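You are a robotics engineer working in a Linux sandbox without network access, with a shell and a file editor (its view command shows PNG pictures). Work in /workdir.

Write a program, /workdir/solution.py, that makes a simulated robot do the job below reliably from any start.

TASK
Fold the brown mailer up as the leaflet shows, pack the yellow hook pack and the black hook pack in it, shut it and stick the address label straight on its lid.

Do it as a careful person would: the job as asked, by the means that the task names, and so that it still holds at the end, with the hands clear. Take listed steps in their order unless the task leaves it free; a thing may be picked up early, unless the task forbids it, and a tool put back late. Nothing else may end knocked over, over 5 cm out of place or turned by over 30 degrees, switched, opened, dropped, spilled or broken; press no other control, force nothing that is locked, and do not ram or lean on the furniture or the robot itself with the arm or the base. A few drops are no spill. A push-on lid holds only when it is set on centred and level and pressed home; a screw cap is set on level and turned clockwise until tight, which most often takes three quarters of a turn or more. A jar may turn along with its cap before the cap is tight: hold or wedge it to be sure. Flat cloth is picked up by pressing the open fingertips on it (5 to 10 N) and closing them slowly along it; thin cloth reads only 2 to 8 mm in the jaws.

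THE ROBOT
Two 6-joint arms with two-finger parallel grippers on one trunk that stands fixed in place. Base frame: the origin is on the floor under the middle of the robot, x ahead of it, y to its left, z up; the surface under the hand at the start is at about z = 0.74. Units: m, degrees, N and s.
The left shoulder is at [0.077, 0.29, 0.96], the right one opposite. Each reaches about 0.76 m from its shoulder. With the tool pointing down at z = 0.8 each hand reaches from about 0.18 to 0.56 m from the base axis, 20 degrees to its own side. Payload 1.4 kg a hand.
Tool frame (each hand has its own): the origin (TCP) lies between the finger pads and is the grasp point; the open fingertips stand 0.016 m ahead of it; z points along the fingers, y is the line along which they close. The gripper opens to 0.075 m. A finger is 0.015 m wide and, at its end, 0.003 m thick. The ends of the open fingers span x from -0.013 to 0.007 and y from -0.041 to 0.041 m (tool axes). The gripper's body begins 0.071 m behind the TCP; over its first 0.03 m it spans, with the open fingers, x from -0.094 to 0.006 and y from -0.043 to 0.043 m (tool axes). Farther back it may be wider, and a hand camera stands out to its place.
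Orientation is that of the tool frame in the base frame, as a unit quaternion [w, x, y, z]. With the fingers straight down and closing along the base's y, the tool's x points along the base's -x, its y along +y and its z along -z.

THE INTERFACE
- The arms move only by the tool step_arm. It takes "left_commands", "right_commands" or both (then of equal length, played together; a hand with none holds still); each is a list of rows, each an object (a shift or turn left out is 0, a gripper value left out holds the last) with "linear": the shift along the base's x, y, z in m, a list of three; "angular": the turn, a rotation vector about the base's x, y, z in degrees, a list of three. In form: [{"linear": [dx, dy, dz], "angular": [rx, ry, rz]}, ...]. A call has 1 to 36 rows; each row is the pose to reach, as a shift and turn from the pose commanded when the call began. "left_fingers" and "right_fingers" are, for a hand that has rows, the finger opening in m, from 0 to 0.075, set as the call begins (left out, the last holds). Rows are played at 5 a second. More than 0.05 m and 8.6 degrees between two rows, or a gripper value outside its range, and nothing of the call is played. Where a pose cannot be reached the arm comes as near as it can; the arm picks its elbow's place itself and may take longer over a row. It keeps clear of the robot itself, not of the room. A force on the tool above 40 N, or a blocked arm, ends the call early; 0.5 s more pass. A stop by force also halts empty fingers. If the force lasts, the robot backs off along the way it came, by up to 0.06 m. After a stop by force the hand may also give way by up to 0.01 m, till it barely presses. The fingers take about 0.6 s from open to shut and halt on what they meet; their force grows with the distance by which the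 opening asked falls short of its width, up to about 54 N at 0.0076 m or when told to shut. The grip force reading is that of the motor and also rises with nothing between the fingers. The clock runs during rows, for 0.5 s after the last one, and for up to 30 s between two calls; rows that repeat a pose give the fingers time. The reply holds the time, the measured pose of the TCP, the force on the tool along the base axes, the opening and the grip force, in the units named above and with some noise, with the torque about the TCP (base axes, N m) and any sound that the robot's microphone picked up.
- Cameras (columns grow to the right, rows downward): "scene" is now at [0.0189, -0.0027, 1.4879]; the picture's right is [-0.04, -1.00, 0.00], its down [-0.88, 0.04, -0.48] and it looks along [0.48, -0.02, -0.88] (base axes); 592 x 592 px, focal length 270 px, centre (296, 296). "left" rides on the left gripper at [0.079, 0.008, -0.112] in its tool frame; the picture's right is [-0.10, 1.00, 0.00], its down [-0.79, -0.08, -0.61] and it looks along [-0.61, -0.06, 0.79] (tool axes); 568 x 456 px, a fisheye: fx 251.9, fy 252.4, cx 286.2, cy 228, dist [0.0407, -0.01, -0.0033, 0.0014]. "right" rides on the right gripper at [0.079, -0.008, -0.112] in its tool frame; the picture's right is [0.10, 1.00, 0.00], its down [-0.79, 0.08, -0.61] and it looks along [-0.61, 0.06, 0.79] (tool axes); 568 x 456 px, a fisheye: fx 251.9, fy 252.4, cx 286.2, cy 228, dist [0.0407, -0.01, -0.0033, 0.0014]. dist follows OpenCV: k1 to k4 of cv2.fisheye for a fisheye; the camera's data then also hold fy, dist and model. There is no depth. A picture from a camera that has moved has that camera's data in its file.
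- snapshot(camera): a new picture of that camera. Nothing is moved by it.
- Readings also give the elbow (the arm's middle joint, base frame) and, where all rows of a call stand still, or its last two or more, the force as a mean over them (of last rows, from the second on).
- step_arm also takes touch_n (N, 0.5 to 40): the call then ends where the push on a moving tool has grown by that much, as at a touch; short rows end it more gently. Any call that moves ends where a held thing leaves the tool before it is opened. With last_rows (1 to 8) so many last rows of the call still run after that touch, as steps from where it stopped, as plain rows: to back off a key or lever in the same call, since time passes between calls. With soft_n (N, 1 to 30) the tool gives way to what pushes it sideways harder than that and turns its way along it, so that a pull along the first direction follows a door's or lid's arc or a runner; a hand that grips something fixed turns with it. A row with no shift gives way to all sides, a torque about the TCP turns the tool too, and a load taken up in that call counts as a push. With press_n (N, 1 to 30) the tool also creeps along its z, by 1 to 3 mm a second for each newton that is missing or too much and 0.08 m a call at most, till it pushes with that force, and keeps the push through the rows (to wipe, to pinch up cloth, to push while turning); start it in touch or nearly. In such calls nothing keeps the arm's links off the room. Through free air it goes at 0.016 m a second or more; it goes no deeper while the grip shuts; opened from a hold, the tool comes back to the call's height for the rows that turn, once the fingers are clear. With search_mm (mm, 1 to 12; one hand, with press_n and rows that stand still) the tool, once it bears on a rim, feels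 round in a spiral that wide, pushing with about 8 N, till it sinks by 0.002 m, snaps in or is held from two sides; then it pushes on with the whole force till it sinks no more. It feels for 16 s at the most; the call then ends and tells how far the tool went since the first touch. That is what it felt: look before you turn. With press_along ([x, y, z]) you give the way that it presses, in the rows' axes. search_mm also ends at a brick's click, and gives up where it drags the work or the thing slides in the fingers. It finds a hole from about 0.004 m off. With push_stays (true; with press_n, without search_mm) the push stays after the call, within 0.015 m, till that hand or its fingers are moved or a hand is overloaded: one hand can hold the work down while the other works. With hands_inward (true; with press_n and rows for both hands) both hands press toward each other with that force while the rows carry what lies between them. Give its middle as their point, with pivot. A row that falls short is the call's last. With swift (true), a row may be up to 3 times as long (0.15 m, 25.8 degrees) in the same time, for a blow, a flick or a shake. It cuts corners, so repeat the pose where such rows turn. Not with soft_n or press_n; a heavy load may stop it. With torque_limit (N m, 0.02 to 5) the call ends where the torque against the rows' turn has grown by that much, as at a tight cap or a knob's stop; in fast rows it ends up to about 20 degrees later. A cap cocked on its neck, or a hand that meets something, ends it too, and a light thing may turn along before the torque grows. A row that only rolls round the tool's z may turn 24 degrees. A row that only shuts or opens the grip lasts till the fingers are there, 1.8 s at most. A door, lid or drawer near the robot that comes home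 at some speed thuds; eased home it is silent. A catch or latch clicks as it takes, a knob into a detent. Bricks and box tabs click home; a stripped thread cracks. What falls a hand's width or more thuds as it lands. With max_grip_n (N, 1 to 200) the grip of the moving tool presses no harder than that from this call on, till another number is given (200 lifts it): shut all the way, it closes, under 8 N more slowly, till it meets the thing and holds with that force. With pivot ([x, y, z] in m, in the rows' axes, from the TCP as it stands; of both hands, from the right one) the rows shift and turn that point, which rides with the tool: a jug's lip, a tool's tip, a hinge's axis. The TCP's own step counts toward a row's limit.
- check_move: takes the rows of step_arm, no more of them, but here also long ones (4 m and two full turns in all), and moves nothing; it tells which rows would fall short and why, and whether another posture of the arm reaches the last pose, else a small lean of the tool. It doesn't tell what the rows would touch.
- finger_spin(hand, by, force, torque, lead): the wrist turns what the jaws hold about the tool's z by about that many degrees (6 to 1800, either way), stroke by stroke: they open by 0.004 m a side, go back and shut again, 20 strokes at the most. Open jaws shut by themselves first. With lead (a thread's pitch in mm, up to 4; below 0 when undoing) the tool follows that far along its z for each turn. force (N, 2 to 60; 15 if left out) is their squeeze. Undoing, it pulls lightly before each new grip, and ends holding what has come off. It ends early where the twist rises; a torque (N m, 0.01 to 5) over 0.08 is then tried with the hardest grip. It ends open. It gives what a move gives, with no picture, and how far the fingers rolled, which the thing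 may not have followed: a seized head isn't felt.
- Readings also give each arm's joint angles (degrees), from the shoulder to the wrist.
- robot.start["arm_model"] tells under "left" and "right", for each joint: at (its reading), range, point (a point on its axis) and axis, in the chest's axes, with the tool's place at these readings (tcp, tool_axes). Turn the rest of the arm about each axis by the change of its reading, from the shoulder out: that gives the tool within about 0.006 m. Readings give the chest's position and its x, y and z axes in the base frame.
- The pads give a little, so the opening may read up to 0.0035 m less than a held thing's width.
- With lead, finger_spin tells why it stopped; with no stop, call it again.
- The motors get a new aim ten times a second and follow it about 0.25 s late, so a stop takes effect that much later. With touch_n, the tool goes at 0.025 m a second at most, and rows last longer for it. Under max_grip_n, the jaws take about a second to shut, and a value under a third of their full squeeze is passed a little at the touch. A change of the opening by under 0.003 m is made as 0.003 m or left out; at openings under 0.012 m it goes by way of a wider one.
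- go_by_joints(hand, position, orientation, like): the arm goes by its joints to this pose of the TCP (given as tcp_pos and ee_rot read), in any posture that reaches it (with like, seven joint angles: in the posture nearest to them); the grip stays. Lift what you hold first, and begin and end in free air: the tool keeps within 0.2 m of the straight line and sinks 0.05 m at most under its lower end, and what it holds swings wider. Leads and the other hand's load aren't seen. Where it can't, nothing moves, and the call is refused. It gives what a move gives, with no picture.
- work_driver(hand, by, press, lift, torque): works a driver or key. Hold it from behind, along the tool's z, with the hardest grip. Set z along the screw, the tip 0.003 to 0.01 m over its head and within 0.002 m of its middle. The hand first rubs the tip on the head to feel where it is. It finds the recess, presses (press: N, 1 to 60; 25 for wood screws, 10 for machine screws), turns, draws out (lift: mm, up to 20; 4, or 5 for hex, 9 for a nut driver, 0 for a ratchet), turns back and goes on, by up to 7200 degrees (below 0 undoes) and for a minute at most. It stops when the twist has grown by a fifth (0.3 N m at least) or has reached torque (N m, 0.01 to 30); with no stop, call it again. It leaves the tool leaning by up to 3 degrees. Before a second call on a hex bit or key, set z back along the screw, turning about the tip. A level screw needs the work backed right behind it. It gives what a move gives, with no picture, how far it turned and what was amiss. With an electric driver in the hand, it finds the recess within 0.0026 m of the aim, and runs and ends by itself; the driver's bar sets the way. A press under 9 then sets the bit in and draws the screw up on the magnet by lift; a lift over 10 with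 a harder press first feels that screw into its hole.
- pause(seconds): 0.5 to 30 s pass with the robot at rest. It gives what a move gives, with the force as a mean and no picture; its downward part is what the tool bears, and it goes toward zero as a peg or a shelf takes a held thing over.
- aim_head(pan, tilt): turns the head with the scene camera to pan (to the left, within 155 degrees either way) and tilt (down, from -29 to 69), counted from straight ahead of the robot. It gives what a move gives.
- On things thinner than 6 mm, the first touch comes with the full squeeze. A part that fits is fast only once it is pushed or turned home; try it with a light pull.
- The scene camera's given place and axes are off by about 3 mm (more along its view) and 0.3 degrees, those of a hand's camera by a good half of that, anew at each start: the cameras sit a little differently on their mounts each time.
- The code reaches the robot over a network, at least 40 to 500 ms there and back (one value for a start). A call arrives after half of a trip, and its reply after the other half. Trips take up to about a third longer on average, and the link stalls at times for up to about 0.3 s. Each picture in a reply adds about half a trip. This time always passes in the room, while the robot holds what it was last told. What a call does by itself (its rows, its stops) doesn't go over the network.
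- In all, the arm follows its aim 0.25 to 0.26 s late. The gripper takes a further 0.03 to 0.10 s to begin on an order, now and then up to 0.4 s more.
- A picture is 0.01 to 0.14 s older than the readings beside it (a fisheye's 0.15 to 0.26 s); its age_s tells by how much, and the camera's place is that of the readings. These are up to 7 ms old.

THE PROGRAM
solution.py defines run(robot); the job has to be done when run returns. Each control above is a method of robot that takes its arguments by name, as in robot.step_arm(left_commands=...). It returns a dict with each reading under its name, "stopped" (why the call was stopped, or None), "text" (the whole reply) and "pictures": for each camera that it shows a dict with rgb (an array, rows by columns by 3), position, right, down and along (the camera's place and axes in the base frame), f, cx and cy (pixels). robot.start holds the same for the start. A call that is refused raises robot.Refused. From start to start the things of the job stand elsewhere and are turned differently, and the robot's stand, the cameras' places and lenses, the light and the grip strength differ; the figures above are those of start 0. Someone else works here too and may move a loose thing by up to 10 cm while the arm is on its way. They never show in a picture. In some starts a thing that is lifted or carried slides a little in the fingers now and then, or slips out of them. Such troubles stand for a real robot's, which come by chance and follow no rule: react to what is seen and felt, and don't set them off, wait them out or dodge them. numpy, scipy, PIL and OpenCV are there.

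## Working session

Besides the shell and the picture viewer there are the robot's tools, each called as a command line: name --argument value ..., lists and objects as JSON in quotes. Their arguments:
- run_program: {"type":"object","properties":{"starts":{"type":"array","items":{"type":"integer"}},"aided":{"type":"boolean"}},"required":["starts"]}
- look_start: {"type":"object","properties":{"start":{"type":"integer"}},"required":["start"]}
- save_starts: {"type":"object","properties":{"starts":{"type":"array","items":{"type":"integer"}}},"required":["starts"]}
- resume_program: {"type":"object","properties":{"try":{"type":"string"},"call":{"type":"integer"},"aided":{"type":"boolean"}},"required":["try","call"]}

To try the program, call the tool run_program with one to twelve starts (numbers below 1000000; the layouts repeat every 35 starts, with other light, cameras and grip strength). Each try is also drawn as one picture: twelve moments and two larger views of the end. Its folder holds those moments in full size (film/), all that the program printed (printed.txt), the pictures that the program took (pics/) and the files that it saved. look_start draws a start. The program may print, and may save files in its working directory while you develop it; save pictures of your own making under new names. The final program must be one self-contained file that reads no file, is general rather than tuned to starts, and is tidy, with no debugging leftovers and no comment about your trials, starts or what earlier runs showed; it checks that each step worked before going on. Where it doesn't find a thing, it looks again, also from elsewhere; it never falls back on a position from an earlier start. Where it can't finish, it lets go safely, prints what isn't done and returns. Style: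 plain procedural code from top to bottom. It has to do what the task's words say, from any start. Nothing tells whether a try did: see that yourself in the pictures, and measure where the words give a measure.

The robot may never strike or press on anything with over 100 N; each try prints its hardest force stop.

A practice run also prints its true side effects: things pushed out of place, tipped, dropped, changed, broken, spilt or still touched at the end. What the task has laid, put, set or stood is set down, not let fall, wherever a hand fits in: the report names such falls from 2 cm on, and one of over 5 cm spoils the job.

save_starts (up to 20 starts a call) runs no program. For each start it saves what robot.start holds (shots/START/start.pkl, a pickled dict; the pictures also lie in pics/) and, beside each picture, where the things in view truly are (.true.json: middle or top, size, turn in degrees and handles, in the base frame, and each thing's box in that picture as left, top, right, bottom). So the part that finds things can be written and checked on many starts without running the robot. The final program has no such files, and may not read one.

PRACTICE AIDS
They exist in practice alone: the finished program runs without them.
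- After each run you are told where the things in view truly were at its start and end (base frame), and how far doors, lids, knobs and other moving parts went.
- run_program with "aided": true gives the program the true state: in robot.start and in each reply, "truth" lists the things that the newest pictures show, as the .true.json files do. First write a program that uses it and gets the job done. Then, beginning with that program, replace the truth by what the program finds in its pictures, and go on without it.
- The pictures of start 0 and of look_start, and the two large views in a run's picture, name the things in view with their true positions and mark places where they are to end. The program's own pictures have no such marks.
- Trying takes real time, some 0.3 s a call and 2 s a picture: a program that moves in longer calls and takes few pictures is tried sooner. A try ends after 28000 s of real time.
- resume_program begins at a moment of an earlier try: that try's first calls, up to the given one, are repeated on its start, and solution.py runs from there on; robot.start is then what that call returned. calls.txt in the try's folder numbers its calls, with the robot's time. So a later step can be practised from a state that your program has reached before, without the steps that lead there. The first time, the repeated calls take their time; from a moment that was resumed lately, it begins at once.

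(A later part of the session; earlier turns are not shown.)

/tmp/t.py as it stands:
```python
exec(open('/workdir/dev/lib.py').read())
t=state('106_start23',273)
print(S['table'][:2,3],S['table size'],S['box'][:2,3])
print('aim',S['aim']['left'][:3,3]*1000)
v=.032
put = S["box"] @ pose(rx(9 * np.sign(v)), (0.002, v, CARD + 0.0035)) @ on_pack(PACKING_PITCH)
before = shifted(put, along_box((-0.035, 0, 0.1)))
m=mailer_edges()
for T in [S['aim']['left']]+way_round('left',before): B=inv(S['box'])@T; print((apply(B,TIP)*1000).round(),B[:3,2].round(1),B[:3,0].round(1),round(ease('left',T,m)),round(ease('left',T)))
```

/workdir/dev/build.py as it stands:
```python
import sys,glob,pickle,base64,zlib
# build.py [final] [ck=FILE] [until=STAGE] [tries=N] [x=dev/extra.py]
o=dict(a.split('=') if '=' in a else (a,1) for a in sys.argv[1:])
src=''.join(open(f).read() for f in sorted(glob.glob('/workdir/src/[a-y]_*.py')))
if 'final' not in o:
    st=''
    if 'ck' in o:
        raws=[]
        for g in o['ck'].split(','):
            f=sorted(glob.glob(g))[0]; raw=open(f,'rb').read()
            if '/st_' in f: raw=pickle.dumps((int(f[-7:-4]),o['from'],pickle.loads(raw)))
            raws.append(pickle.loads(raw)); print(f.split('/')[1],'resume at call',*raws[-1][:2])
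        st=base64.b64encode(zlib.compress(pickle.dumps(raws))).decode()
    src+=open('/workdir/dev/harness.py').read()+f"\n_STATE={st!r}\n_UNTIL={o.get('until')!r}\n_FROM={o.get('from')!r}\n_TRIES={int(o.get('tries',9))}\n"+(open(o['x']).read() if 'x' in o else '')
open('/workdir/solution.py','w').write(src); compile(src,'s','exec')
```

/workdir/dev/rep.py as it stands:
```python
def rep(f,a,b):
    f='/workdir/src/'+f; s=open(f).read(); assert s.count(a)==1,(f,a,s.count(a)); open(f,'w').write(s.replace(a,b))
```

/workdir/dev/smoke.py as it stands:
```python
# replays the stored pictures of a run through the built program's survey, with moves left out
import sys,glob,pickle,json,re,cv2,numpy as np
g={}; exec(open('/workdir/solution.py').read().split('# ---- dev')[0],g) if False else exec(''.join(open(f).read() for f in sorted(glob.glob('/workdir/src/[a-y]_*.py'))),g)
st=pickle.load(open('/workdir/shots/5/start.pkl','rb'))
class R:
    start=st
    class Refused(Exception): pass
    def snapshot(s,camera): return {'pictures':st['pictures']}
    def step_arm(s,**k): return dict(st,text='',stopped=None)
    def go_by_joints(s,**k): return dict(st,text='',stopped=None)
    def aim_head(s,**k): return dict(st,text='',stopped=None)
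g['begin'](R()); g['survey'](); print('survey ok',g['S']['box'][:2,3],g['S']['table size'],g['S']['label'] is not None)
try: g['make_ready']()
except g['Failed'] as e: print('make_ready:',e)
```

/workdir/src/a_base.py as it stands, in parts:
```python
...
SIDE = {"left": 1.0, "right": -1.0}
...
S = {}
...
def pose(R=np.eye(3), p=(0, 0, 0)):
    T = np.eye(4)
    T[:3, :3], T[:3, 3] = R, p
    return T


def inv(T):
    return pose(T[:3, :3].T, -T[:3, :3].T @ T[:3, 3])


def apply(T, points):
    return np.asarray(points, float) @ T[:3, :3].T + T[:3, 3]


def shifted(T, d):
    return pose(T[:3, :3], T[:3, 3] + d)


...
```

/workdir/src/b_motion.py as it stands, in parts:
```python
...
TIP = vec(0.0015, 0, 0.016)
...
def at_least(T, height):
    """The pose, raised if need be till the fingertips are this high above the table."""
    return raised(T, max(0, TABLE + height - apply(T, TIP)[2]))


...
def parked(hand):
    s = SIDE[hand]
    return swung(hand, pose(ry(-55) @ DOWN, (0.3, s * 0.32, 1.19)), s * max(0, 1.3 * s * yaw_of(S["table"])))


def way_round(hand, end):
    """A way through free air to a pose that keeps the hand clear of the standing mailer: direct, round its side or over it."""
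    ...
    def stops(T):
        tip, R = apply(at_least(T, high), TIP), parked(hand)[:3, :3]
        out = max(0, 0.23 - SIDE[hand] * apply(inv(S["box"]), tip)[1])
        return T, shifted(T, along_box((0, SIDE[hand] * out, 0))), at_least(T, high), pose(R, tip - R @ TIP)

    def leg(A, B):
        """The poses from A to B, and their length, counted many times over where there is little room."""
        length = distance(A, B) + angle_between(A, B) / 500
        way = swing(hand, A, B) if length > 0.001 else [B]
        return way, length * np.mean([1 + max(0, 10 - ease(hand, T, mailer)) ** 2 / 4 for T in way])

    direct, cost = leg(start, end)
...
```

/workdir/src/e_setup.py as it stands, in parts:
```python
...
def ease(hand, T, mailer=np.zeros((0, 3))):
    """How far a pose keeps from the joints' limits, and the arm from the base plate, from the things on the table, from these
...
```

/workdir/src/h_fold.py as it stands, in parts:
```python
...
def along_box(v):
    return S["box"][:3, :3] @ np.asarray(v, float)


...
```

```bash
cd /workdir && cat > /tmp/e.py <<'EOF'
exec(open('dev/rep.py').read())
rep('b_motion.py','''        out = max(0, 0.23 - SIDE[hand] * apply(inv(S["box"]), tip)[1])
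        return T, shifted(T, along_box((0, SIDE[hand] * out, 0))), at_least(T, high), pose(R, tip - R @ TIP)
''','''        outs = [max(0, v - SIDE[hand] * apply(inv(S["box"]), tip)[1]) for v in (0.23, 0.3)]
        return T, *(shifted(T, along_box((0, SIDE[hand] * out, 0))) for out in outs), at_least(T, high), pose(R, tip - R @ TIP), parked(hand)
''')
rep('b_motion.py','''        return way, length * np.mean([1 + max(0, 10 - ease(hand, T, mailer)) ** 2 / 4 for T in way])
''','''        return way, length * np.mean([1 + max(0, 10 - ease(hand, T, mailer)) ** 3 / 30 for T in way])
''')
EOF
python3 /tmp/e.py; cat >> /tmp/t.py <<'EOF'
t0=time.time(); way_round('left',before); print(time.time()-t0)
EOF
python3 /tmp/t.py | awk 'NR%2==0'; cat dev/dry2.py | head -70
```

```text
aim [518.9 289.5 849.6]
[187. 118.  97.] [ 0.2  0.6 -0.8] [-0.3 -0.7 -0.7] 27 35
[187. 170.  97.] [ 0.2  0.6 -0.8] [-0.3 -0.7 -0.7] 27 44
[187. 222.  97.] [ 0.2  0.6 -0.8] [-0.3 -0.7 -0.7] 27 49
[187. 274.  97.] [ 0.2  0.6 -0.8] [-0.3 -0.7 -0.7] 31 44
[160. 292.  99.] [ 0.3  0.6 -0.7] [-0.4 -0.6 -0.7] 16 38
[107. 275. 103.] [ 0.5  0.5 -0.7] [-0.6 -0.5 -0.7] 16 45
[ 52. 257. 107.] [ 0.6  0.4 -0.7] [-0.7 -0.3 -0.7] 24 30
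[ -2. 239. 111.] [ 0.6  0.2 -0.7] [-0.8 -0.  -0.7] 7 7
[-30. 205. 113.] [ 0.7  0.1 -0.7] [-0.8  0.1 -0.6] 9 9
[-30. 155. 113.] [ 0.7  0.1 -0.7] [-0.8  0.1 -0.6] 9 9
[-30. 106. 113.] [ 0.7  0.1 -0.7] [-0.8  0.1 -0.6] 9 9
[-30.  56. 113.] [ 0.7  0.1 -0.7] [-0.8  0.1 -0.6] 9 9
1.5039629936218262
# dry run of the whole job on synthetic surveys: least margins per stage
exec(open('/workdir/dev/lib.py').read())
import os,inspect
from multiprocessing import Pool
def truths(s):
    D={}
    for f in glob.glob(f'/workdir/shots/{s}/pics/*.true.json'):
        t=json.load(open(f))
        for x in (t if isinstance(t,list) else t.get('things',t)): D[x['name'],tuple(x.get('centre',()))]=x
    return list(D.values())
def synth(s):
    r=fake(s); pic=without_arms(look('scene'),r.start); T=truths(s); get=lambda n:[x for x in T if x['name']==n]
    b=get('brown mailer'); S['box']=on_table(*b[0]['centre'][:2],b[0]['yaw']+90) if b else find_blank(pic)
    S['table colour']=table_colour(pic); xs,ys=np.arange(-.1,1.3,.01),np.arange(-.8,1.2,.01); rgb=plan_view(pic,on_table(0,0,0),xs,ys); top=S['table colour']
    m=((np.abs(rgb/(rgb.sum(-1,keepdims=True)+1)-top/top.sum()).max(-1)<0.025)&(rgb.sum(-1)>0.62*top.sum()))*1.; G=np.stack(np.broadcast_arrays(xs[:,None],ys,TABLE),-1)
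    v=np.where(m>0,1,-.3*is_seen(rgb)); yaw=45 if s in(4,15,27) else 0; Q=apply(pose(rz(-yaw)),G)
    c=max(((x,y) for x in (np.arange(.56,.72,.01) if yaw else np.arange(.515,.75,.05)) for y in (np.arange(-.15,.3,.01) if yaw else np.arange(-.02,.2,.05))),key=lambda c:v[(abs(Q[...,0]-c[0])<.325)&(abs(Q[...,1]-c[1])<.55)].sum())
    S['table']=on_table(*(rz(yaw)@(*c,0))[:2],yaw); S['table size']=vec(.322,.546); L=apply(inv(S['table']),G)
    wh=(rgb.min(-1)>1.25*top.max())&(L[...,0]>.13)&(L[...,0]<.3)&(abs(L[...,1])<.5)&(warmth(rgb)<.06); ly=np.median(L[wh][:,1]) if wh.sum()>30 else 0
    O=[G[(L[...,0]>.13)&(L[...,0]<.29)&(abs(L[...,1]-ly)<.215)]+(0,0,.08)]; packs=[on_table(*x['centre'][:2],x['yaw']) for x in get('hook pack')]
    l=get('address label'); l=l[0] if l else dict(centre=[.5,-.3],yaw=-90); lab=raised(on_table(*l['centre'][:2],l['yaw']+90),.075)
    F=apply(inv(lab),G); P=G[(F[...,0]>-.02)&(F[...,0]<.1)&(abs(F[...,1])<.06)]; O+=[P+(0,0,.08),P[::2]*(1.11,1.11,1)+(0,0,.08),apply(lab,np.linspace(LABEL,np.roll(LABEL,1,0),5).reshape(-1,3))]
    for p in packs: F=apply(inv(p),G); O.append(G[(abs(F[...,0])<.042)&(abs(F[...,1])<.03)]+(0,0,.018))
    S['obstacles']=np.vstack(O); S.pop('robot'); S['reply']={k:v for k,v in S['reply'].items() if k!='pictures'}
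    return dict(S),packs,lab
REC=[]; LAST=[0]; ON=[0]; _mj,_wu,_move,_drag,_cp=motor_joints,wind_up,move,drag,choose_place
def motor_joints(h,T):
    q,m=joints_for(h,T); LAST[0]=m; return q,m
def terms(h,q,w):
    c,r=arm_balls(h,q); cw=arm_balls(h,q+w)[0] if w.any() else c
    plate=((cw[10:]*(1,SIDE[h],1)-PLATE).max(1)-0.8*r[10:]).min()
    x,y,_=(apply(inv(S['table']),c[4:])+np.r_[S['table size']*(1,-1),0]).T
    wall=(np.minimum(-y,np.hypot((x-0.04).clip(0),(-0.09-y).clip(0)))-np.r_[0.098,r[5:]+0.018]).min()
    o=c[10:-2,None]-S['obstacles']; o[...,2]=o[...,2].clip(0)
    card=500*(gaps(c[10:],mailer_edges())-r[10:]).min() if 'round' in ON[0] or 'park' in ON[0] and 'pack' in STAGE[0] else 99
    return dict(card=card,j=LAST[0],plate=500*plate,wall=500*wall,obs=500*(np.linalg.norm(o,axis=2).min(1)-r[10:-2]).min())
def wind_up(h,q,f):
    w=_wu(h,q,f)
    if ON[0]:
        k,e=min(terms(h,q,w).items(),key=lambda t:t[1]); REC.append((e,k,h[0],ON[0],STAGE[0],tuple(int(v) for v in apply(inv(S['box'])@arm_frames(h,q)[4],TIP)*1000)))
    return w
def move(*a,**k):
    ON[0]='>'.join([f.function for f in inspect.stack(0)[1:6] if f.function not in('travel','work','<lambda>','keep_trying','run')][:2][::-1]); _move(*a,**k); ON[0]=0
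    if 'lock_side' in [f.function for f in inspect.stack(0)[1:4]]:
        S['n']=S.get('n',0)+1; S['clicks']=int(S['side']=='right' or S['n']>5)
def play(c,**k): S['command'].update({h:r[-1] for h,r in c.items()})
def nothing(*a,**k): pass
renew_command=settle=insist=look=balance_hand_camera=locate_blank=survey=without_arms=nothing
def sight_blank(h,b): S['sights'][h].append(1)
def tool(h): return S['aim'][h]
def opening(h): return dict(roll_side=.009,take_pack=.047,carry_in=.047,crease_wing=.006).get(inspect.stack(0)[1].function,.002)
def track(*a,**k):
    if S['angles']['back']>30 and S['angles']['front']<80: S['angles']['front']=50
    if S['angles']['back']==88 and not S.get('side'): S['angles']['back']=80
    return .9
def require(c,t):
    if not c and 'cannot reach' not in t: raise Failed(t)
def drag(goal):
    PL.append('d'); before=len(REC); _drag(goal); tw=yaw_of(inv(S['box'])@goal); two=len({r[2] for r in REC[before:] if r[3].endswith('drag')})==2
    S['box']=goal@pose(rz((np.clip(tw,-50,50) if two else 0)-tw))
def choose_place(*a,**k):
    B,bad=_cp(*a,**k); return B,bad
def find_pack(c,p): return PK.get(c)
def fit_pack(p,T): return T,1
def find_label(p): return LAB[0]
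def fit_label(p,T,*a): return T,1
def fit_solids(*a,**k): return np.zeros(3),1
def packed(): park(*HANDS); return dict(IN)
def labelled(): park(*HANDS); S['lab']=S.get('lab',0)+1; return S['lab']>1
_pd,_dp,_tp=put_down,draw_pack,take_pack
```

```bash
cd /workdir && export OMP_NUM_THREADS=1 OPENBLAS_NUM_THREADS=1; nproc; python3 dev/build.py tries=3 && python3 dev/smoke.py 2>&1 | tail -3; time LIM=-3 python3 dev/dry2.py 10 27 23 13 19 33 15 4 2>&1 | tail -30
```

```text
1
survey ok [0.35479318 0.13558204] [0.3175 0.48  ] False
make_ready: the blank could not be slid to its place
10 d(35,1,11)(39,-2,-3)(36,3,-1)(38,4,-1)(41,1,1)
27 d(36,29,-4)(42,20,15)(41,17,7)(38,21,11)turn(45,11,1)
    -5 j l side_left:fold_back_ear>hop (84, 170, 53)
    -3 j l shut_lid:shut_lid>go (56, 120, 231)
23 d(36,8,-3)(36,7,3)(35,-7,-15)(35,21,14)turn(40,10,-1)
13 d(40,10,-2)(38,5,-3)(38,7,12)(35,12,-1)(41,6,1)
19 ddd(48,11,-1)(44,9,3)(44,8,4)(44,13,5)turn(44,5,-3)
    -13 obs r side_right:fold_back_ear>hop (79, -170, 44)
    -4 wall l back_wall:lift_lid>hop (50, 197, 107)
33 d(35,5,11)(36,0,-12)(41,4,4)(38,11,10)(40,4,2)
    -7 plate r back_wall:raise_back_wall>leave_lid (-12, -171, 3)
    -6 plate r stick_label:stick_label>lay_label (-124, -425, 106)
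15 d(36,29,5)(37,18,7)(42,10,6)(41,11,6)(40,9,-1)
4 d(37,26,6)(43,10,12)(42,9,5)(42,10,5)(41,8,-1)
real	1m47.535s
user	3m28.022s
sys	0m0.282s
```

run_program --starts '[10,27,13,14,16,17,18,21,22,24,25,28]' --aided true

```text
start 10: the program ran to its end; ended at 839 s after 437 calls; force stops 0; side effects: sample label is still touched; picture: runs/110_start10/film.png
truly, at the start (base frame, m): brown mailer middle [0.387, -0.006, 0.741], turned -98.0 degrees; hook pack middle [0.483, 0.263, 0.749], turned -147.0 degrees; brown mailer inside top [0.391, -0.007, 0.743], turned -98.0 degrees; hook pack middle [0.627, 0.205, 0.749], turned 174.0 degrees; address label middle [0.479, -0.384, 0.815], turned -68.0 degrees; brown mailer left front ear middle [0.318, 0.115, 0.741], turned to -0.0 degrees (shut 90.0, open 0.0); brown mailer left outer wall middle [0.404, 0.111, 0.741], turned to -0.0 degrees (shut 90.0, open 0.0); brown mailer left wall top middle [0.409, 0.145, 0.741], turned to 0.0 degrees (shut 90.0, open 0.0); brown mailer left inner wall middle [0.414, 0.178, 0.741], turned to 0.0 degrees (shut 90.0, open 0.0); brown mailer front wall middle [0.301, 0.006, 0.741], turned to 0.0 degrees (shut 90.0, open 0.0); brown mailer right front ear middle [0.286, -0.103, 0.741], turned to -0.0 degrees (shut 90.0, open 0.0); brown mailer left back ear middle [0.487, 0.09, 0.741], turned to 0.0 degrees (shut 90.0, open 0.0); brown mailer right outer wall middle [0.37, -0.124, 0.741], turned to -0.0 degrees (shut 90.0, open 0.0); brown mailer right wall top middle [0.365, -0.158, 0.741], turned to 0.0 degrees (shut 90.0, open 0.0); brown mailer back wall middle [0.473, -0.019, 0.741], turned to -0.0 degrees (shut 90.0, open 0.0); brown mailer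 right inner wall middle [0.36, -0.191, 0.741], turned to 0.0 degrees (shut 90.0, open 0.0)
truly, at the end (base frame, m): address label middle [0.28, -0.283, 0.952], turned 180.0 degrees; door lever middle [0.089, 0.464, 1.021], turned to -0.0 degrees (shut 0.0, open 40.0); label feeder middle [0.516, -0.368, 0.777], turned -68.0 degrees; brown mailer right wall top middle [0.398, -0.077, 0.803], turned to 89.6 degrees (shut 90.0, open 0.0); brown mailer right outer wall middle [0.398, -0.08, 0.772], turned to 89.5 degrees (shut 90.0, open 0.0); brown mailer right inner wall middle [0.399, -0.073, 0.773], turned to 89.7 degrees (shut 90.0, open 0.0); brown mailer right lid wing middle [0.399, -0.066, 0.778], turned to 97.7 degrees (shut 90.0, open 0.0); brown mailer lid middle [0.403, 0.008, 0.8], turned to 91.2 degrees (shut 90.0, open 0.0); brown mailer front wall middle [0.345, 0.011, 0.772], turned to 89.2 degrees (shut 90.0, open 0.0)
truly, parts that move: brown mailer left front ear turns from 90 (shut) to 0 (open) degrees: -0 at the start, -0 to 168.5 on the way, 89.5 at the end; brown mailer left outer wall turns from 90 (shut) to 0 (open) degrees: -0 at the start, -0.3 to 90.4 on the way, 89.5 at the end; brown mailer left wall top turns from 90 (shut) to 0 (open) degrees: 0 at the start, 0 to 88.7 on the way, 88.4 at the end; brown mailer left inner wall turns from 90 (shut) to 0 (open) degrees: 0 at the start, 0 to 107.6 on the way, 90.9 at the end; brown mailer front wall turns from 90 (shut) to 0 (open) degrees: 0 at the start, 0 to 94.1 on the way, 89.2 at the end; brown mailer right front ear turns from 90 (shut) to 0 (open) degrees: -0 at the start, -0 to 164.9 on the way, 89.5 at the end; brown mailer left back ear turns from 90 (shut) to 0 (open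) degrees: 0 at the start, -23.4 to 158.2 on the way, 89.5 at the end; brown mailer right outer wall turns from 90 (shut) to 0 (open) degrees: -0 at the start, -0 to 90.4 on the way, 89.5 at the end
[397] stick_label F=89 Lid=91 lo=90 lt=88 rt=90 ri=90
Setback: the label is not in the fingers.
[417] stick_label F=89 Lid=91 ro=90 rt=90 ri=90 rw=98
Setback: the right arm cannot reach its pose.
[436] stick_label F=89 Lid=91 ro=90 rt=90 ri=90 rw=98
Failed('the right arm cannot reach its pose')
calls 437 t=837 F=89 Lid=91 ro=90 rt=90 ri=90 rw=98

start 27: the program ran to its end; ended at 788 s after 331 calls; force stops 0; side effects: sample box front is still touched; sample box right side is still touched; sample box right roll is still touched; sample box right inner is still touched; picture: runs/110_start27/film.png
truly, at the start (base frame, m): brown mailer middle [0.408, 0.392, 0.741], turned -106.0 degrees; hook pack middle [0.184, 0.468, 0.749], turned 26.0 degrees; brown mailer inside top [0.411, 0.391, 0.743], turned -106.0 degrees; hook pack middle [0.119, 0.631, 0.749], turned -55.0 degrees; address label middle [0.719, 0.129, 0.815], turned -11.0 degrees; brown mailer right front ear middle [0.295, 0.311, 0.741], turned to -0.0 degrees (shut 90.0, open 0.0); brown mailer front wall middle [0.324, 0.417, 0.741], turned to 0.0 degrees (shut 90.0, open 0.0); brown mailer right outer wall middle [0.374, 0.278, 0.741], turned to -0.0 degrees (shut 90.0, open 0.0); brown mailer right wall top middle [0.365, 0.246, 0.741], turned to 0.0 degrees (shut 90.0, open 0.0); brown mailer right inner wall middle [0.355, 0.214, 0.741], turned to 0.0 degrees (shut 90.0, open 0.0); brown mailer left front ear middle [0.356, 0.522, 0.741], turned to -0.0 degrees (shut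 90.0, open 0.0); brown mailer right back ear middle [0.459, 0.263, 0.741], turned to 0.0 degrees (shut 90.0, open 0.0); brown mailer back wall middle [0.491, 0.368, 0.741], turned to -0.0 degrees (shut 90.0, open 0.0); brown mailer left outer wall middle [0.441, 0.507, 0.741], turned to -0.0 degrees (shut 90.0, open 0.0); brown mailer left wall top middle [0.451, 0.539, 0.741], turned to 0.0 degrees (shut 90.0, open 0.0); brown mailer left back ear middle [0.521, 0.474, 0.741], turned to 0.0 degrees (shut 90.0, open 0.0)
truly, at the end (base frame, m): brown mailer middle [0.372, 0.221, 0.741], turned -74.0 degrees; hook pack middle [0.184, 0.468, 0.749], turned 26.0 degrees; brown mailer inside top [0.376, 0.222, 0.743], turned -74.0 degrees; hook pack middle [0.119, 0.631, 0.749], turned -55.0 degrees; address label middle [0.719, 0.129, 0.815], turned -11.0 degrees; brown mailer right wall top middle [0.395, 0.138, 0.806], turned to 27.7 degrees (shut 90.0, open 0.0); brown mailer left front ear middle [0.318, 0.294, 0.771], turned to 89.5 degrees (shut 90.0, open 0.0); brown mailer right inner wall middle [0.392, 0.149, 0.78], turned to 131.4 degrees (shut 90.0, open 0.0); brown mailer right back ear middle [0.425, 0.148, 0.77], turned to 90.0 degrees (shut 90.0, open 0.0); brown mailer front wall middle [0.317, 0.205, 0.772], turned to 88.5 degrees (shut 90.0, open 0.0); brown mailer right outer wall middle [0.396, 0.136, 0.772], turned to 90.4 degrees (shut 90.0, open 0.0); brown mailer right lid wing middle [0.451, 0.14, 0.858], turned to -0.2 degrees (shut 90.0, open 0.0); brown mailer left inner wall middle [0.35, 0.299, 0.773], turned to 94.3 degrees (shut 90.0, open 0.0); brown mailer left outer wall middle [0.348, 0.306, 0.772], turned to 89.6 degrees (shut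 90.0, open 0.0); brown mailer left wall top middle [0.349, 0.303, 0.803], turned to 85.0 degrees (shut 90.0, open 0.0); brown mailer right front ear middle [0.364, 0.13, 0.771], turned to 89.9 degrees (shut 90.0, open 0.0)
truly, parts that move: brown mailer right front ear turns from 90 (shut) to 0 (open) degrees: -0 at the start, -0.4 to 164.8 on the way, 89.9 at the end; brown mailer front wall turns from 90 (shut) to 0 (open) degrees: 0 at the start, -3.5 to 95.2 on the way, 88.5 at the end; brown mailer right outer wall turns from 90 (shut) to 0 (open) degrees: -0 at the start, -0.5 to 90.4 on the way, 90.4 at the end; brown mailer right wall top turns from 90 (shut) to 0 (open) degrees: 0 at the start, -3.2 to 98.9 on the way, 27.7 at the end; brown mailer right inner wall turns from 90 (shut) to 0 (open) degrees: 0 at the start, 0 to 131.4 on the way, 131.4 at the end; brown mailer left front ear turns from 90 (shut) to 0 (open) degrees: -0 at the start, -0 to 172 on the way, 89.5 at the end; brown mailer right back ear turns from 90 (shut) to 0 (open) degrees: 0 at the start, -18.2 to 171.6 on the way, 90 at the end; brown mailer back wall turns from 90 (shut) to 0 (open) degrees: -0 at the start, -0 to 144.9 on the way, 91 at the end
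[214] fold_side_right F=91 lfe=90 rfe=90 rbe=90 lo=90 lt=85 li=94 ro=89 rt=84 ri=82 rw=1
Setback: the right side wall did not roll over.
[303] fold_side_right lfe=90 rfe=89 lbe=90 lo=90 lt=85 li=94 ro=43 rt=30 ri=67 lw=12
Setback: the tabs of the right side wall did not click home.
[330] fold_side_right F=88 lfe=90 rfe=90 rbe=90 lo=90 lt=85 li=94 ro=90 rt=28 ri=131
Failed('the right side wall did not roll over')
calls 331 t=787 F=88 lfe=90 rfe=90 rbe=90 lo=90 lt=85 li=94 ro=90 rt=28 ri=131

start 13: the program ran to its end; ended at 813 s after 417 calls; force stops 0; side effects: none; picture: runs/110_start13/film.png
truly, at the start (base frame, m): brown mailer middle [0.393, 0.082, 0.741], turned -71.0 degrees; hook pack middle [0.425, 0.384, 0.749], turned 31.0 degrees; brown mailer inside top [0.397, 0.083, 0.743], turned -71.0 degrees; hook pack middle [0.548, 0.405, 0.749], turned 73.0 degrees; address label middle [0.488, -0.229, 0.815], turned -96.0 degrees; brown mailer left inner wall middle [0.331, 0.257, 0.741], turned to 0.0 degrees (shut 90.0, open 0.0); brown mailer left wall top middle [0.342, 0.226, 0.741], turned to 0.0 degrees (shut 90.0, open 0.0); brown mailer left outer wall middle [0.354, 0.194, 0.741], turned to -0.0 degrees (shut 90.0, open 0.0); brown mailer left back ear middle [0.437, 0.214, 0.741], turned to 0.0 degrees (shut 90.0, open 0.0); brown mailer left front ear middle [0.276, 0.157, 0.741], turned to -0.0 degrees (shut 90.0, open 0.0); brown mailer left lid wing middle [0.523, 0.233, 0.741], turned to 0.0 degrees (shut 90.0, open 0.0); brown mailer back wall middle [0.475, 0.111, 0.741], turned to -0.0 degrees (shut 90.0, open 0.0); brown mailer front wall middle [0.311, 0.053, 0.741], turned to 0.0 degrees (shut 90.0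, open 0.0); brown mailer lid middle [0.556, 0.139, 0.741], turned to -0.0 degrees (shut 90.0, open 0.0); door lever middle [0.139, 0.514, 1.021], turned to -0.0 degrees (shut 0.0, open 40.0); label feeder middle [0.528, -0.233, 0.777], turned -96.0 degrees
truly, at the end (base frame, m): brown mailer inside top [0.398, 0.065, 0.743], turned -88.0 degrees; address label middle [0.398, 0.045, 0.802], turned -88.0 degrees; door lever middle [0.139, 0.514, 1.021], turned to -0.0 degrees (shut 0.0, open 40.0); brown mailer left wall top middle [0.391, 0.15, 0.803], turned to 86.8 degrees (shut 90.0, open 0.0)
truly, parts that move: brown mailer left inner wall turns from 90 (shut) to 0 (open) degrees: 0 at the start, -0.1 to 112.4 on the way, 92.6 at the end; brown mailer left wall top turns from 90 (shut) to 0 (open) degrees: 0 at the start, 0 to 88 on the way, 86.8 at the end; brown mailer left outer wall turns from 90 (shut) to 0 (open) degrees: -0 at the start, -0.3 to 90.5 on the way, 89.6 at the end; brown mailer left back ear turns from 90 (shut) to 0 (open) degrees: 0 at the start, -17.2 to 162.6 on the way, 89.5 at the end; brown mailer left front ear turns from 90 (shut) to 0 (open) degrees: -0 at the start, -0 to 170.5 on the way, 89.5 at the end; brown mailer left lid wing turns from 90 (shut) to 0 (open) degrees: 0 at the start, 0 to 172 on the way, 95.7 at the end; brown mailer back wall turns from 90 (shut) to 0 (open) degrees: -0 at the start, -0 to 144.5 on the way, 91.2 at the end; brown mailer front wall turns from 90 (shut) to 0 (open) degrees: 0 at the start, 0 to 95.5 on the way, 89.4 at the end
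calls 417 t=812 lt=87

start 14: the program ran to its end; ended at 877 s after 437 calls; force stops 0; side effects: none; picture: runs/110_start14/film.png
truly, at the start (base frame, m): brown mailer middle [0.334, 0.061, 0.741], turned -82.0 degrees; hook pack middle [0.456, 0.395, 0.749], turned -156.0 degrees; brown mailer inside top [0.338, 0.061, 0.743], turned -82.0 degrees; hook pack middle [0.573, 0.374, 0.749], turned 42.0 degrees; address label middle [0.42, -0.266, 0.815], turned -68.0 degrees; brown mailer left inner wall middle [0.309, 0.245, 0.741], turned to 0.0 degrees (shut 90.0, open 0.0); brown mailer left wall top middle [0.314, 0.212, 0.741], turned to 0.0 degrees (shut 90.0, open 0.0); brown mailer right front ear middle [0.263, -0.059, 0.741], turned to -0.0 degrees (shut 90.0, open 0.0); brown mailer left outer wall middle [0.318, 0.179, 0.741], turned to -0.0 degrees (shut 90.0, open 0.0); brown mailer right outer wall middle [0.349, -0.057, 0.741], turned to -0.0 degrees (shut 90.0, open 0.0); brown mailer right wall top middle [0.354, -0.091, 0.741], turned to 0.0 degrees (shut 90.0, open 0.0); brown mailer front wall middle [0.248, 0.049, 0.741], turned to 0.0 degrees (shut 90.0, open 0.0); brown mailer left back ear middle [0.404, 0.181, 0.741], turned to 0.0 degrees (shut 90.0, open 0.0); brown mailer left front ear middle [0.234, 0.158, 0.741], turned to -0.0 degrees (shut 90.0, open 0.0); brown mailer right inner wall middle [0.358, -0.124, 0.741], turned to 0.0 degrees (shut 90.0, open 0.0); brown mailer right back ear middle [0.433, -0.037, 0.741], turned to 0.0 degrees (shut 90.0, open 0.0)
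truly, at the end (base frame, m): brown mailer inside top [0.415, 0.055, 0.743], turned -89.0 degrees; address label middle [0.408, 0.034, 0.802], turned -89.0 degrees; door lever middle [0.089, 0.564, 1.021], turned to -0.0 degrees (shut 0.0, open 40.0); brown mailer left wall top middle [0.409, 0.14, 0.802], turned to 91.7 degrees (shut 90.0, open 0.0)
truly, parts that move: brown mailer left inner wall turns from 90 (shut) to 0 (open) degrees: 0 at the start, 0 to 110.5 on the way, 87.6 at the end; brown mailer left wall top turns from 90 (shut) to 0 (open) degrees: 0 at the start, 0 to 93 on the way, 91.7 at the end; brown mailer right front ear turns from 90 (shut) to 0 (open) degrees: -0 at the start, -0 to 165.8 on the way, 89.5 at the end; brown mailer left outer wall turns from 90 (shut) to 0 (open) degrees: -0 at the start, -0.2 to 90.5 on the way, 89.6 at the end; brown mailer right outer wall turns from 90 (shut) to 0 (open) degrees: -0 at the start, -0 to 90.4 on the way, 89.6 at the end; brown mailer right wall top turns from 90 (shut) to 0 (open) degrees: 0 at the start, -0.4 to 98.1 on the way, 92.8 at the end; brown mailer front wall turns from 90 (shut) to 0 (open) degrees: 0 at the start, 0 to 95.5 on the way, 89.4 at the end; brown mailer left back ear turns from 90 (shut) to 0 (open) degrees: 0 at the start, -16.8 to 162.1 on the way, 89.5 at the end
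calls 437 t=876 lt=92

start 16: the program ran to its end; ended at 662 s after 329 calls; force stops 0; side effects: none; picture: runs/110_start16/film.png
truly, at the start (base frame, m): brown mailer middle [0.349, 0.091, 0.741], turned -104.0 degrees; hook pack middle [0.459, 0.537, 0.749], turned -46.0 degrees; brown mailer inside top [0.353, 0.09, 0.743], turned -104.0 degrees; hook pack middle [0.418, 0.435, 0.749], turned -163.0 degrees; address label middle [0.53, -0.203, 0.815], turned -120.0 degrees; brown mailer right front ear middle [0.239, 0.005, 0.741], turned to -0.0 degrees (shut 90.0, open 0.0); brown mailer right outer wall middle [0.32, -0.025, 0.741], turned to -0.0 degrees (shut 90.0, open 0.0); brown mailer right wall top middle [0.312, -0.058, 0.741], turned to 0.0 degrees (shut 90.0, open 0.0); brown mailer right inner wall middle [0.304, -0.09, 0.741], turned to 0.0 degrees (shut 90.0, open 0.0); brown mailer front wall middle [0.265, 0.111, 0.741], turned to 0.0 degrees (shut 90.0, open 0.0); brown mailer left front ear middle [0.292, 0.218, 0.741], turned to -0.0 degrees (shut 90.0, open 0.0); brown mailer right back ear middle [0.405, -0.037, 0.741], turned to 0.0 degrees (shut 90.0, open 0.0); brown mailer left wall top middle [0.386, 0.239, 0.741], turned to 0.0 degrees (shut 90.0, open 0.0); brown mailer left inner wall middle [0.394, 0.271, 0.741], turned to 0.0 degrees (shut 90.0, open 0.0); brown mailer left outer wall middle [0.377, 0.206, 0.741], turned to -0.0 degrees (shut 90.0, open 0.0); brown mailer back wall middle [0.433, 0.07, 0.741], turned to -0.0 degrees (shut 90.0, open 0.0)
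truly, at the end (base frame, m): brown mailer middle [0.384, -0.104, 0.741], turned -102.0 degrees; hook pack middle [0.459, 0.537, 0.749], turned -46.0 degrees; brown mailer inside top [0.388, -0.105, 0.743], turned -102.0 degrees; hook pack middle [0.418, 0.435, 0.749], turned -163.0 degrees; address label middle [0.53, -0.203, 0.815], turned -120.0 degrees; brown mailer left wall top middle [0.411, 0.018, 0.793], turned to 35.3 degrees (shut 90.0, open 0.0); brown mailer left inner wall middle [0.405, -0.009, 0.807], turned to 71.6 degrees (shut 90.0, open 0.0); brown mailer left lid wing middle [0.479, -0.023, 0.857], turned to 1.9 degrees (shut 90.0, open 0.0); brown mailer left outer wall middle [0.407, 0.0, 0.766], turned to 52.5 degrees (shut 90.0, open 0.0); brown mailer right inner wall middle [0.345, -0.286, 0.743], turned to 0.1 degrees (shut 90.0, open 0.0); brown mailer left front ear middle [0.348, -0.01, 0.78], turned to 89.4 degrees (shut 90.0, open 0.0); brown mailer right front ear middle [0.296, -0.195, 0.771], turned to 24.8 degrees (shut 90.0, open 0.0); brown mailer right wall top middle [0.352, -0.254, 0.742], turned to 0.7 degrees (shut 90.0, open 0.0); brown mailer left back ear middle [0.439, -0.027, 0.775], turned to 84.4 degrees (shut 90.0, open 0.0); brown mailer right lid wing middle [0.436, -0.217, 0.857], turned to 3.4 degrees (shut 90.0, open 0.0); brown mailer right outer wall middle [0.359, -0.221, 0.742], turned to 0.5 degrees (shut 90.0, open 0.0)
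truly, parts that move: brown mailer right front ear turns from 90 (shut) to 0 (open) degrees: -0 at the start, -0 to 48.4 on the way, 24.8 at the end; brown mailer right outer wall turns from 90 (shut) to 0 (open) degrees: -0 at the start, -0.1 to 4.4 on the way, 0.5 at the end; brown mailer right wall top turns from 90 (shut) to 0 (open) degrees: 0 at the start, -0.3 to 3.9 on the way, 0.7 at the end; brown mailer right inner wall turns from 90 (shut) to 0 (open) degrees: 0 at the start, 0 to 0.6 on the way, 0.1 at the end; brown mailer front wall turns from 90 (shut) to 0 (open) degrees: 0 at the start, 0 to 95.6 on the way, 51.5 at the end; brown mailer left front ear turns from 90 (shut) to 0 (open) degrees: -0 at the start, -0 to 171.1 on the way, 89.4 at the end; brown mailer right back ear turns from 90 (shut) to 0 (open) degrees: 0 at the start, -17.5 to 0.9 on the way, -5.5 at the end; brown mailer left wall top turns from 90 (shut) to 0 (open) degrees: 0 at the start, 0 to 70.6 on the way, 35.3 at the end
[212] fold_side_left lfe=90 rfe=25 lbe=84 lo=52 lt=39 li=69 rt=1 lw=3 rw=1
Setback: the tabs of the left side wall did not click home.
[241] fold_side_left F=82 B=82 lfe=91 rfe=25 lbe=89 lo=89 lt=46 li=72 lw=3
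Setback: the left side wall did not roll over.
[328] fold_side_left lfe=89 rfe=25 lbe=84 lo=52 lt=35 li=72 rt=1 lw=2 rw=3
Failed('the tabs of the left side wall did not click home')
calls 329 t=662 lfe=89 rfe=25 lbe=84 lo=52 lt=35 li=72 rt=1 lw=2 rw=3

start 17: the program ran to its end; ended at 977 s after 448 calls; force stops 0; side effects: none; picture: runs/110_start17/film.png
truly, at the start (base frame, m): brown mailer middle [0.419, 0.225, 0.741], turned -116.0 degrees; hook pack middle [0.633, 0.481, 0.749], turned -162.0 degrees; brown mailer inside top [0.423, 0.223, 0.743], turned -116.0 degrees; hook pack middle [0.624, 0.381, 0.749], turned -148.0 degrees; address label middle [0.451, -0.24, 0.815], turned -80.0 degrees; brown mailer right inner wall middle [0.338, 0.057, 0.741], turned to 0.0 degrees (shut 90.0, open 0.0); brown mailer right wall top middle [0.353, 0.087, 0.741], turned to 0.0 degrees (shut 90.0, open 0.0); brown mailer right outer wall middle [0.367, 0.117, 0.741], turned to -0.0 degrees (shut 90.0, open 0.0); brown mailer right front ear middle [0.294, 0.163, 0.741], turned to -0.0 degrees (shut 90.0, open 0.0); brown mailer right back ear middle [0.449, 0.088, 0.741], turned to 0.0 degrees (shut 90.0, open 0.0); brown mailer front wall middle [0.341, 0.262, 0.741], turned to 0.0 degrees (shut 90.0, open 0.0); brown mailer left front ear middle [0.39, 0.361, 0.741], turned to -0.0 degrees (shut 90.0, open 0.0); brown mailer right lid wing middle [0.532, 0.06, 0.741], turned to 0.0 degrees (shut 90.0, open 0.0); brown mailer left outer wall middle [0.471, 0.332, 0.741], turned to -0.0 degrees (shut 90.0, open 0.0); brown mailer left wall top middle [0.485, 0.362, 0.741], turned to 0.0 degrees (shut 90.0, open 0.0); brown mailer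 back wall middle [0.498, 0.187, 0.741], turned to -0.0 degrees (shut 90.0, open 0.0)
truly, at the end (base frame, m): brown mailer inside top [0.41, 0.054, 0.743], turned -81.0 degrees; address label middle [0.408, 0.035, 0.802], turned -81.0 degrees; door lever middle [0.139, 0.614, 1.021], turned to -0.0 degrees (shut 0.0, open 40.0); brown mailer left wall top middle [0.393, 0.138, 0.803], turned to 86.4 degrees (shut 90.0, open 0.0)
truly, parts that move: brown mailer right inner wall turns from 90 (shut) to 0 (open) degrees: 0 at the start, 0 to 106 on the way, 90.5 at the end; brown mailer right wall top turns from 90 (shut) to 0 (open) degrees: 0 at the start, -0.3 to 99.2 on the way, 88.9 at the end; brown mailer right outer wall turns from 90 (shut) to 0 (open) degrees: -0 at the start, -0.8 to 90.5 on the way, 89.5 at the end; brown mailer right front ear turns from 90 (shut) to 0 (open) degrees: -0 at the start, -0 to 166.5 on the way, 89.5 at the end; brown mailer right back ear turns from 90 (shut) to 0 (open) degrees: 0 at the start, -17.8 to 172 on the way, 89.5 at the end; brown mailer front wall turns from 90 (shut) to 0 (open) degrees: 0 at the start, 0 to 91.3 on the way, 89.3 at the end; brown mailer left front ear turns from 90 (shut) to 0 (open) degrees: -0 at the start, -0 to 172 on the way, 89.5 at the end; brown mailer right lid wing turns from 90 (shut) to 0 (open) degrees: 0 at the start, -0.1 to 172 on the way, 96.1 at the end
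[27] fold_front_wall 
Setback: a move was cut short: the pose is out of reach.
calls 448 t=977 lt=86

start 18: the program ran to its end; ended at 1068 s after 475 calls; force stops 0; side effects: none; picture: runs/110_start18/film.png
truly, at the start (base frame, m): brown mailer middle [0.351, -0.008, 0.741], turned -89.0 degrees; hook pack middle [0.413, 0.27, 0.749], turned -13.0 degrees; brown mailer inside top [0.355, -0.008, 0.743], turned -89.0 degrees; hook pack middle [0.496, 0.403, 0.749], turned 151.0 degrees; address label middle [0.568, -0.334, 0.815], turned -93.0 degrees; brown mailer left inner wall middle [0.349, 0.178, 0.741], turned to 0.0 degrees (shut 90.0, open 0.0); brown mailer left wall top middle [0.349, 0.145, 0.741], turned to 0.0 degrees (shut 90.0, open 0.0); brown mailer left outer wall middle [0.35, 0.111, 0.741], turned to -0.0 degrees (shut 90.0, open 0.0); brown mailer left back ear middle [0.435, 0.103, 0.741], turned to 0.0 degrees (shut 90.0, open 0.0); brown mailer right front ear middle [0.267, -0.119, 0.741], turned to -0.0 degrees (shut 90.0, open 0.0); brown mailer left front ear middle [0.264, 0.101, 0.741], turned to -0.0 degrees (shut 90.0, open 0.0); brown mailer front wall middle [0.264, -0.009, 0.741], turned to 0.0 degrees (shut 90.0, open 0.0); brown mailer right outer wall middle [0.353, -0.127, 0.741], turned to -0.0 degrees (shut 90.0, open 0.0); brown mailer right wall top middle [0.353, -0.161, 0.741], turned to 0.0 degrees (shut 90.0, open 0.0); brown mailer left lid wing middle [0.523, 0.094, 0.741], turned to 0.0 degrees (shut 90.0, open 0.0); brown mailer right inner wall middle [0.353, -0.194, 0.741], turned to 0.0 degrees (shut 90.0, open 0.0)
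truly, at the end (base frame, m): brown mailer inside top [0.407, 0.01, 0.743], turned -93.0 degrees; address label middle [0.405, -0.012, 0.802], turned -92.0 degrees; door lever middle [0.089, 0.464, 1.021], turned to -0.0 degrees (shut 0.0, open 40.0)
truly, parts that move: brown mailer left inner wall turns from 90 (shut) to 0 (open) degrees: 0 at the start, 0 to 112.2 on the way, 97.7 at the end; brown mailer left wall top turns from 90 (shut) to 0 (open) degrees: 0 at the start, 0 to 81.8 on the way, 81.5 at the end; brown mailer left outer wall turns from 90 (shut) to 0 (open) degrees: -0 at the start, -0.7 to 90.5 on the way, 89.6 at the end; brown mailer left back ear turns from 90 (shut) to 0 (open) degrees: 0 at the start, -17 to 159.6 on the way, 89.5 at the end; brown mailer right front ear turns from 90 (shut) to 0 (open) degrees: -0 at the start, -0 to 166.9 on the way, 89.5 at the end; brown mailer left front ear turns from 90 (shut) to 0 (open) degrees: -0 at the start, -0 to 171.9 on the way, 89.5 at the end; brown mailer front wall turns from 90 (shut) to 0 (open) degrees: 0 at the start, 0 to 95.5 on the way, 89.3 at the end; brown mailer right outer wall turns from 90 (shut) to 0 (open) degrees: -0 at the start, -0 to 90.4 on the way, 89.6 at the end
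[296] put_in_pack_black F=90 B=91 Lid=1 lfe=90 lbe=90 lo=90 lt=82 li=98 lw=12 rw=1
Setback: the black pack was not caught.
calls 475 t=1067

start 21: the program ran to its end; ended at 624 s after 293 calls; force stops 0; side effects: sample box front is still touched; sample box lid is still touched; sample box right inner is still touched; picture: runs/110_start21/film.png
truly, at the start (base frame, m): brown mailer middle [0.356, -0.037, 0.741], turned -67.0 degrees; hook pack middle [0.572, 0.334, 0.749], turned -75.0 degrees; brown mailer inside top [0.36, -0.035, 0.743], turned -67.0 degrees; hook pack middle [0.373, 0.225, 0.749], turned 40.0 degrees; address label middle [0.483, -0.331, 0.815], turned -60.0 degrees; brown mailer left wall top middle [0.296, 0.104, 0.741], turned to 0.0 degrees (shut 90.0, open 0.0); brown mailer left inner wall middle [0.283, 0.134, 0.741], turned to 0.0 degrees (shut 90.0, open 0.0); brown mailer left outer wall middle [0.309, 0.073, 0.741], turned to -0.0 degrees (shut 90.0, open 0.0); brown mailer left back ear middle [0.392, 0.098, 0.741], turned to 0.0 degrees (shut 90.0, open 0.0); brown mailer front wall middle [0.276, -0.071, 0.741], turned to 0.0 degrees (shut 90.0, open 0.0); brown mailer left front ear middle [0.234, 0.031, 0.741], turned to -0.0 degrees (shut 90.0, open 0.0); brown mailer right front ear middle [0.32, -0.172, 0.741], turned to -0.0 degrees (shut 90.0, open 0.0); brown mailer left lid wing middle [0.476, 0.123, 0.741], turned to 0.0 degrees (shut 90.0, open 0.0); brown mailer back wall middle [0.436, -0.003, 0.741], turned to -0.0 degrees (shut 90.0, open 0.0); brown mailer right outer wall middle [0.403, -0.146, 0.741], turned to -0.0 degrees (shut 90.0, open 0.0); brown mailer right wall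 top middle [0.416, -0.177, 0.741], turned to 0.0 degrees (shut 90.0, open 0.0)
truly, at the end (base frame, m): brown mailer middle [0.359, 0.027, 0.741], turned -88.0 degrees; hook pack middle [0.572, 0.334, 0.749], turned -75.0 degrees; brown mailer inside top [0.363, 0.027, 0.743], turned -88.0 degrees; hook pack middle [0.373, 0.226, 0.749], turned 39.0 degrees; address label middle [0.483, -0.331, 0.815], turned -60.0 degrees; brown mailer right inner wall middle [0.361, -0.04, 0.832], turned to -24.4 degrees (shut 90.0, open 0.0); brown mailer left front ear middle [0.325, 0.111, 0.771], turned to 89.5 degrees (shut 90.0, open 0.0); brown mailer right lid wing middle [0.422, -0.071, 0.858], turned to 2.0 degrees (shut 90.0, open 0.0); brown mailer front wall middle [0.302, 0.025, 0.772], turned to 89.7 degrees (shut 90.0, open 0.0); brown mailer right wall top middle [0.361, -0.058, 0.805], turned to 54.3 degrees (shut 90.0, open 0.0); brown mailer left inner wall middle [0.357, 0.108, 0.774], turned to 98.3 degrees (shut 90.0, open 0.0); brown mailer lid middle [0.42, 0.029, 0.857], turned to -2.4 degrees (shut 90.0, open 0.0); brown mailer left wall top middle [0.357, 0.112, 0.803], turned to 81.0 degrees (shut 90.0, open 0.0); brown mailer left outer wall middle [0.357, 0.115, 0.772], turned to 89.6 degrees (shut 90.0, open 0.0); brown mailer right back ear middle [0.393, -0.056, 0.771], turned to 93.2 degrees (shut 90.0, open 0.0); brown mailer right outer wall middle [0.361, -0.061, 0.772], turned to 90.5 degrees (shut 90.0, open 0.0)
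truly, parts that move: brown mailer left wall top turns from 90 (shut) to 0 (open) degrees: 0 at the start, 0 to 84 on the way, 81 at the end; brown mailer left inner wall turns from 90 (shut) to 0 (open) degrees: 0 at the start, 0 to 111.4 on the way, 98.3 at the end; brown mailer left outer wall turns from 90 (shut) to 0 (open) degrees: -0 at the start, -0.5 to 90.5 on the way, 89.6 at the end; brown mailer left back ear turns from 90 (shut) to 0 (open) degrees: 0 at the start, -22.6 to 156.4 on the way, 89.5 at the end; brown mailer front wall turns from 90 (shut) to 0 (open) degrees: 0 at the start, 0 to 91.7 on the way, 89.7 at the end; brown mailer left front ear turns from 90 (shut) to 0 (open) degrees: -0 at the start, -0 to 172 on the way, 89.5 at the end; brown mailer right front ear turns from 90 (shut) to 0 (open) degrees: -0 at the start, -0 to 168.6 on the way, 95.6 at the end; brown mailer left lid wing turns from 90 (shut) to 0 (open) degrees: 0 at the start, 0 to 27.8 on the way, 12.8 at the end
[195] fold_side_right F=90 B=90 lfe=90 rfe=91 rbe=13 lo=90 lt=81 li=98 rt=29 rw=2
Setback: the right side wall did not roll over.
While clearing the right hand: a move was cut short: the pose is out of reach.
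While clearing the right hand: a move was cut short: the pose is out of reach.
While clearing the right hand: a move was cut short: the pose is out of reach.
[240] fold_side_right F=91 B=90 lfe=90 rfe=90 lbe=90 rbe=13 lo=90 lt=81 li=98 rt=30
Setback: the right side wall did not roll over.
While clearing the right hand: a move was cut short: the pose is out of reach.
While clearing the right hand: a move was cut short: the pose is out of reach.
While clearing the right hand: a move was cut short: the pose is out of reach.
[292] fold_side_right F=90 Lid=-2 lfe=90 rbe=93 lo=90 lt=81 li=98 ro=90 rt=54 ri=-24 rw=2
Failed('the right side wall did not roll over')
calls 293 t=623 F=90 Lid=-2 lfe=90 rbe=93 lo=90 lt=81 li=98 ro=90 rt=54 ri=-24 rw=2

start 22: the program ran to its end; ended at 953 s after 434 calls; force stops 0; side effects: none; picture: runs/110_start22/film.png
truly, at the start (base frame, m): brown mailer middle [0.334, 0.077, 0.741], turned -96.0 degrees; hook pack middle [0.489, 0.459, 0.749], turned 159.0 degrees; brown mailer inside top [0.338, 0.076, 0.743], turned -96.0 degrees; hook pack middle [0.664, 0.387, 0.749], turned -30.0 degrees; address label middle [0.493, -0.192, 0.815], turned -65.0 degrees; brown mailer right outer wall middle [0.322, -0.042, 0.741], turned to -0.0 degrees (shut 90.0, open 0.0); brown mailer right front ear middle [0.238, -0.024, 0.741], turned to -0.0 degrees (shut 90.0, open 0.0); brown mailer right wall top middle [0.319, -0.075, 0.741], turned to 0.0 degrees (shut 90.0, open 0.0); brown mailer right inner wall middle [0.315, -0.108, 0.741], turned to 0.0 degrees (shut 90.0, open 0.0); brown mailer left wall top middle [0.349, 0.229, 0.741], turned to 0.0 degrees (shut 90.0, open 0.0); brown mailer left inner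 wall middle [0.353, 0.262, 0.741], turned to 0.0 degrees (shut 90.0, open 0.0); brown mailer right back ear middle [0.408, -0.041, 0.741], turned to 0.0 degrees (shut 90.0, open 0.0); brown mailer left outer wall middle [0.346, 0.195, 0.741], turned to -0.0 degrees (shut 90.0, open 0.0); brown mailer front wall middle [0.248, 0.085, 0.741], turned to 0.0 degrees (shut 90.0, open 0.0); brown mailer left front ear middle [0.26, 0.195, 0.741], turned to -0.0 degrees (shut 90.0, open 0.0); brown mailer left back ear middle [0.43, 0.178, 0.741], turned to 0.0 degrees (shut 90.0, open 0.0)
truly, at the end (base frame, m): brown mailer inside top [0.4, 0.105, 0.743], turned -91.0 degrees; address label middle [0.403, 0.084, 0.802], turned -91.0 degrees; door lever middle [0.089, 0.564, 1.021], turned to -0.0 degrees (shut 0.0, open 40.0); brown mailer left wall top middle [0.398, 0.19, 0.803], turned to 87.3 degrees (shut 90.0, open 0.0); brown mailer left outer wall middle [0.398, 0.194, 0.772], turned to 89.6 degrees (shut 90.0, open 0.0)
truly, parts that move: brown mailer right outer wall turns from 90 (shut) to 0 (open) degrees: -0 at the start, -0 to 90.5 on the way, 89.5 at the end; brown mailer right front ear turns from 90 (shut) to 0 (open) degrees: -0 at the start, -0 to 165.1 on the way, 89.5 at the end; brown mailer right wall top turns from 90 (shut) to 0 (open) degrees: 0 at the start, -0.3 to 99.1 on the way, 89.7 at the end; brown mailer right inner wall turns from 90 (shut) to 0 (open) degrees: 0 at the start, 0 to 110.7 on the way, 89.7 at the end; brown mailer left wall top turns from 90 (shut) to 0 (open) degrees: 0 at the start, -0.3 to 89.7 on the way, 87.3 at the end; brown mailer left inner wall turns from 90 (shut) to 0 (open) degrees: 0 at the start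, -0.1 to 108.9 on the way, 92 at the end; brown mailer right back ear turns from 90 (shut) to 0 (open) degrees: 0 at the start, -22.6 to 171.2 on the way, 89.5 at the end; brown mailer left outer wall turns from 90 (shut) to 0 (open) degrees: -0 at the start, -1.1 to 90.5 on the way, 89.6 at the end
calls 434 t=952 lo=90 lt=87

start 24: the program ran to its end; ended at 1003 s after 437 calls; force stops 0; side effects: none; picture: runs/110_start24/film.png
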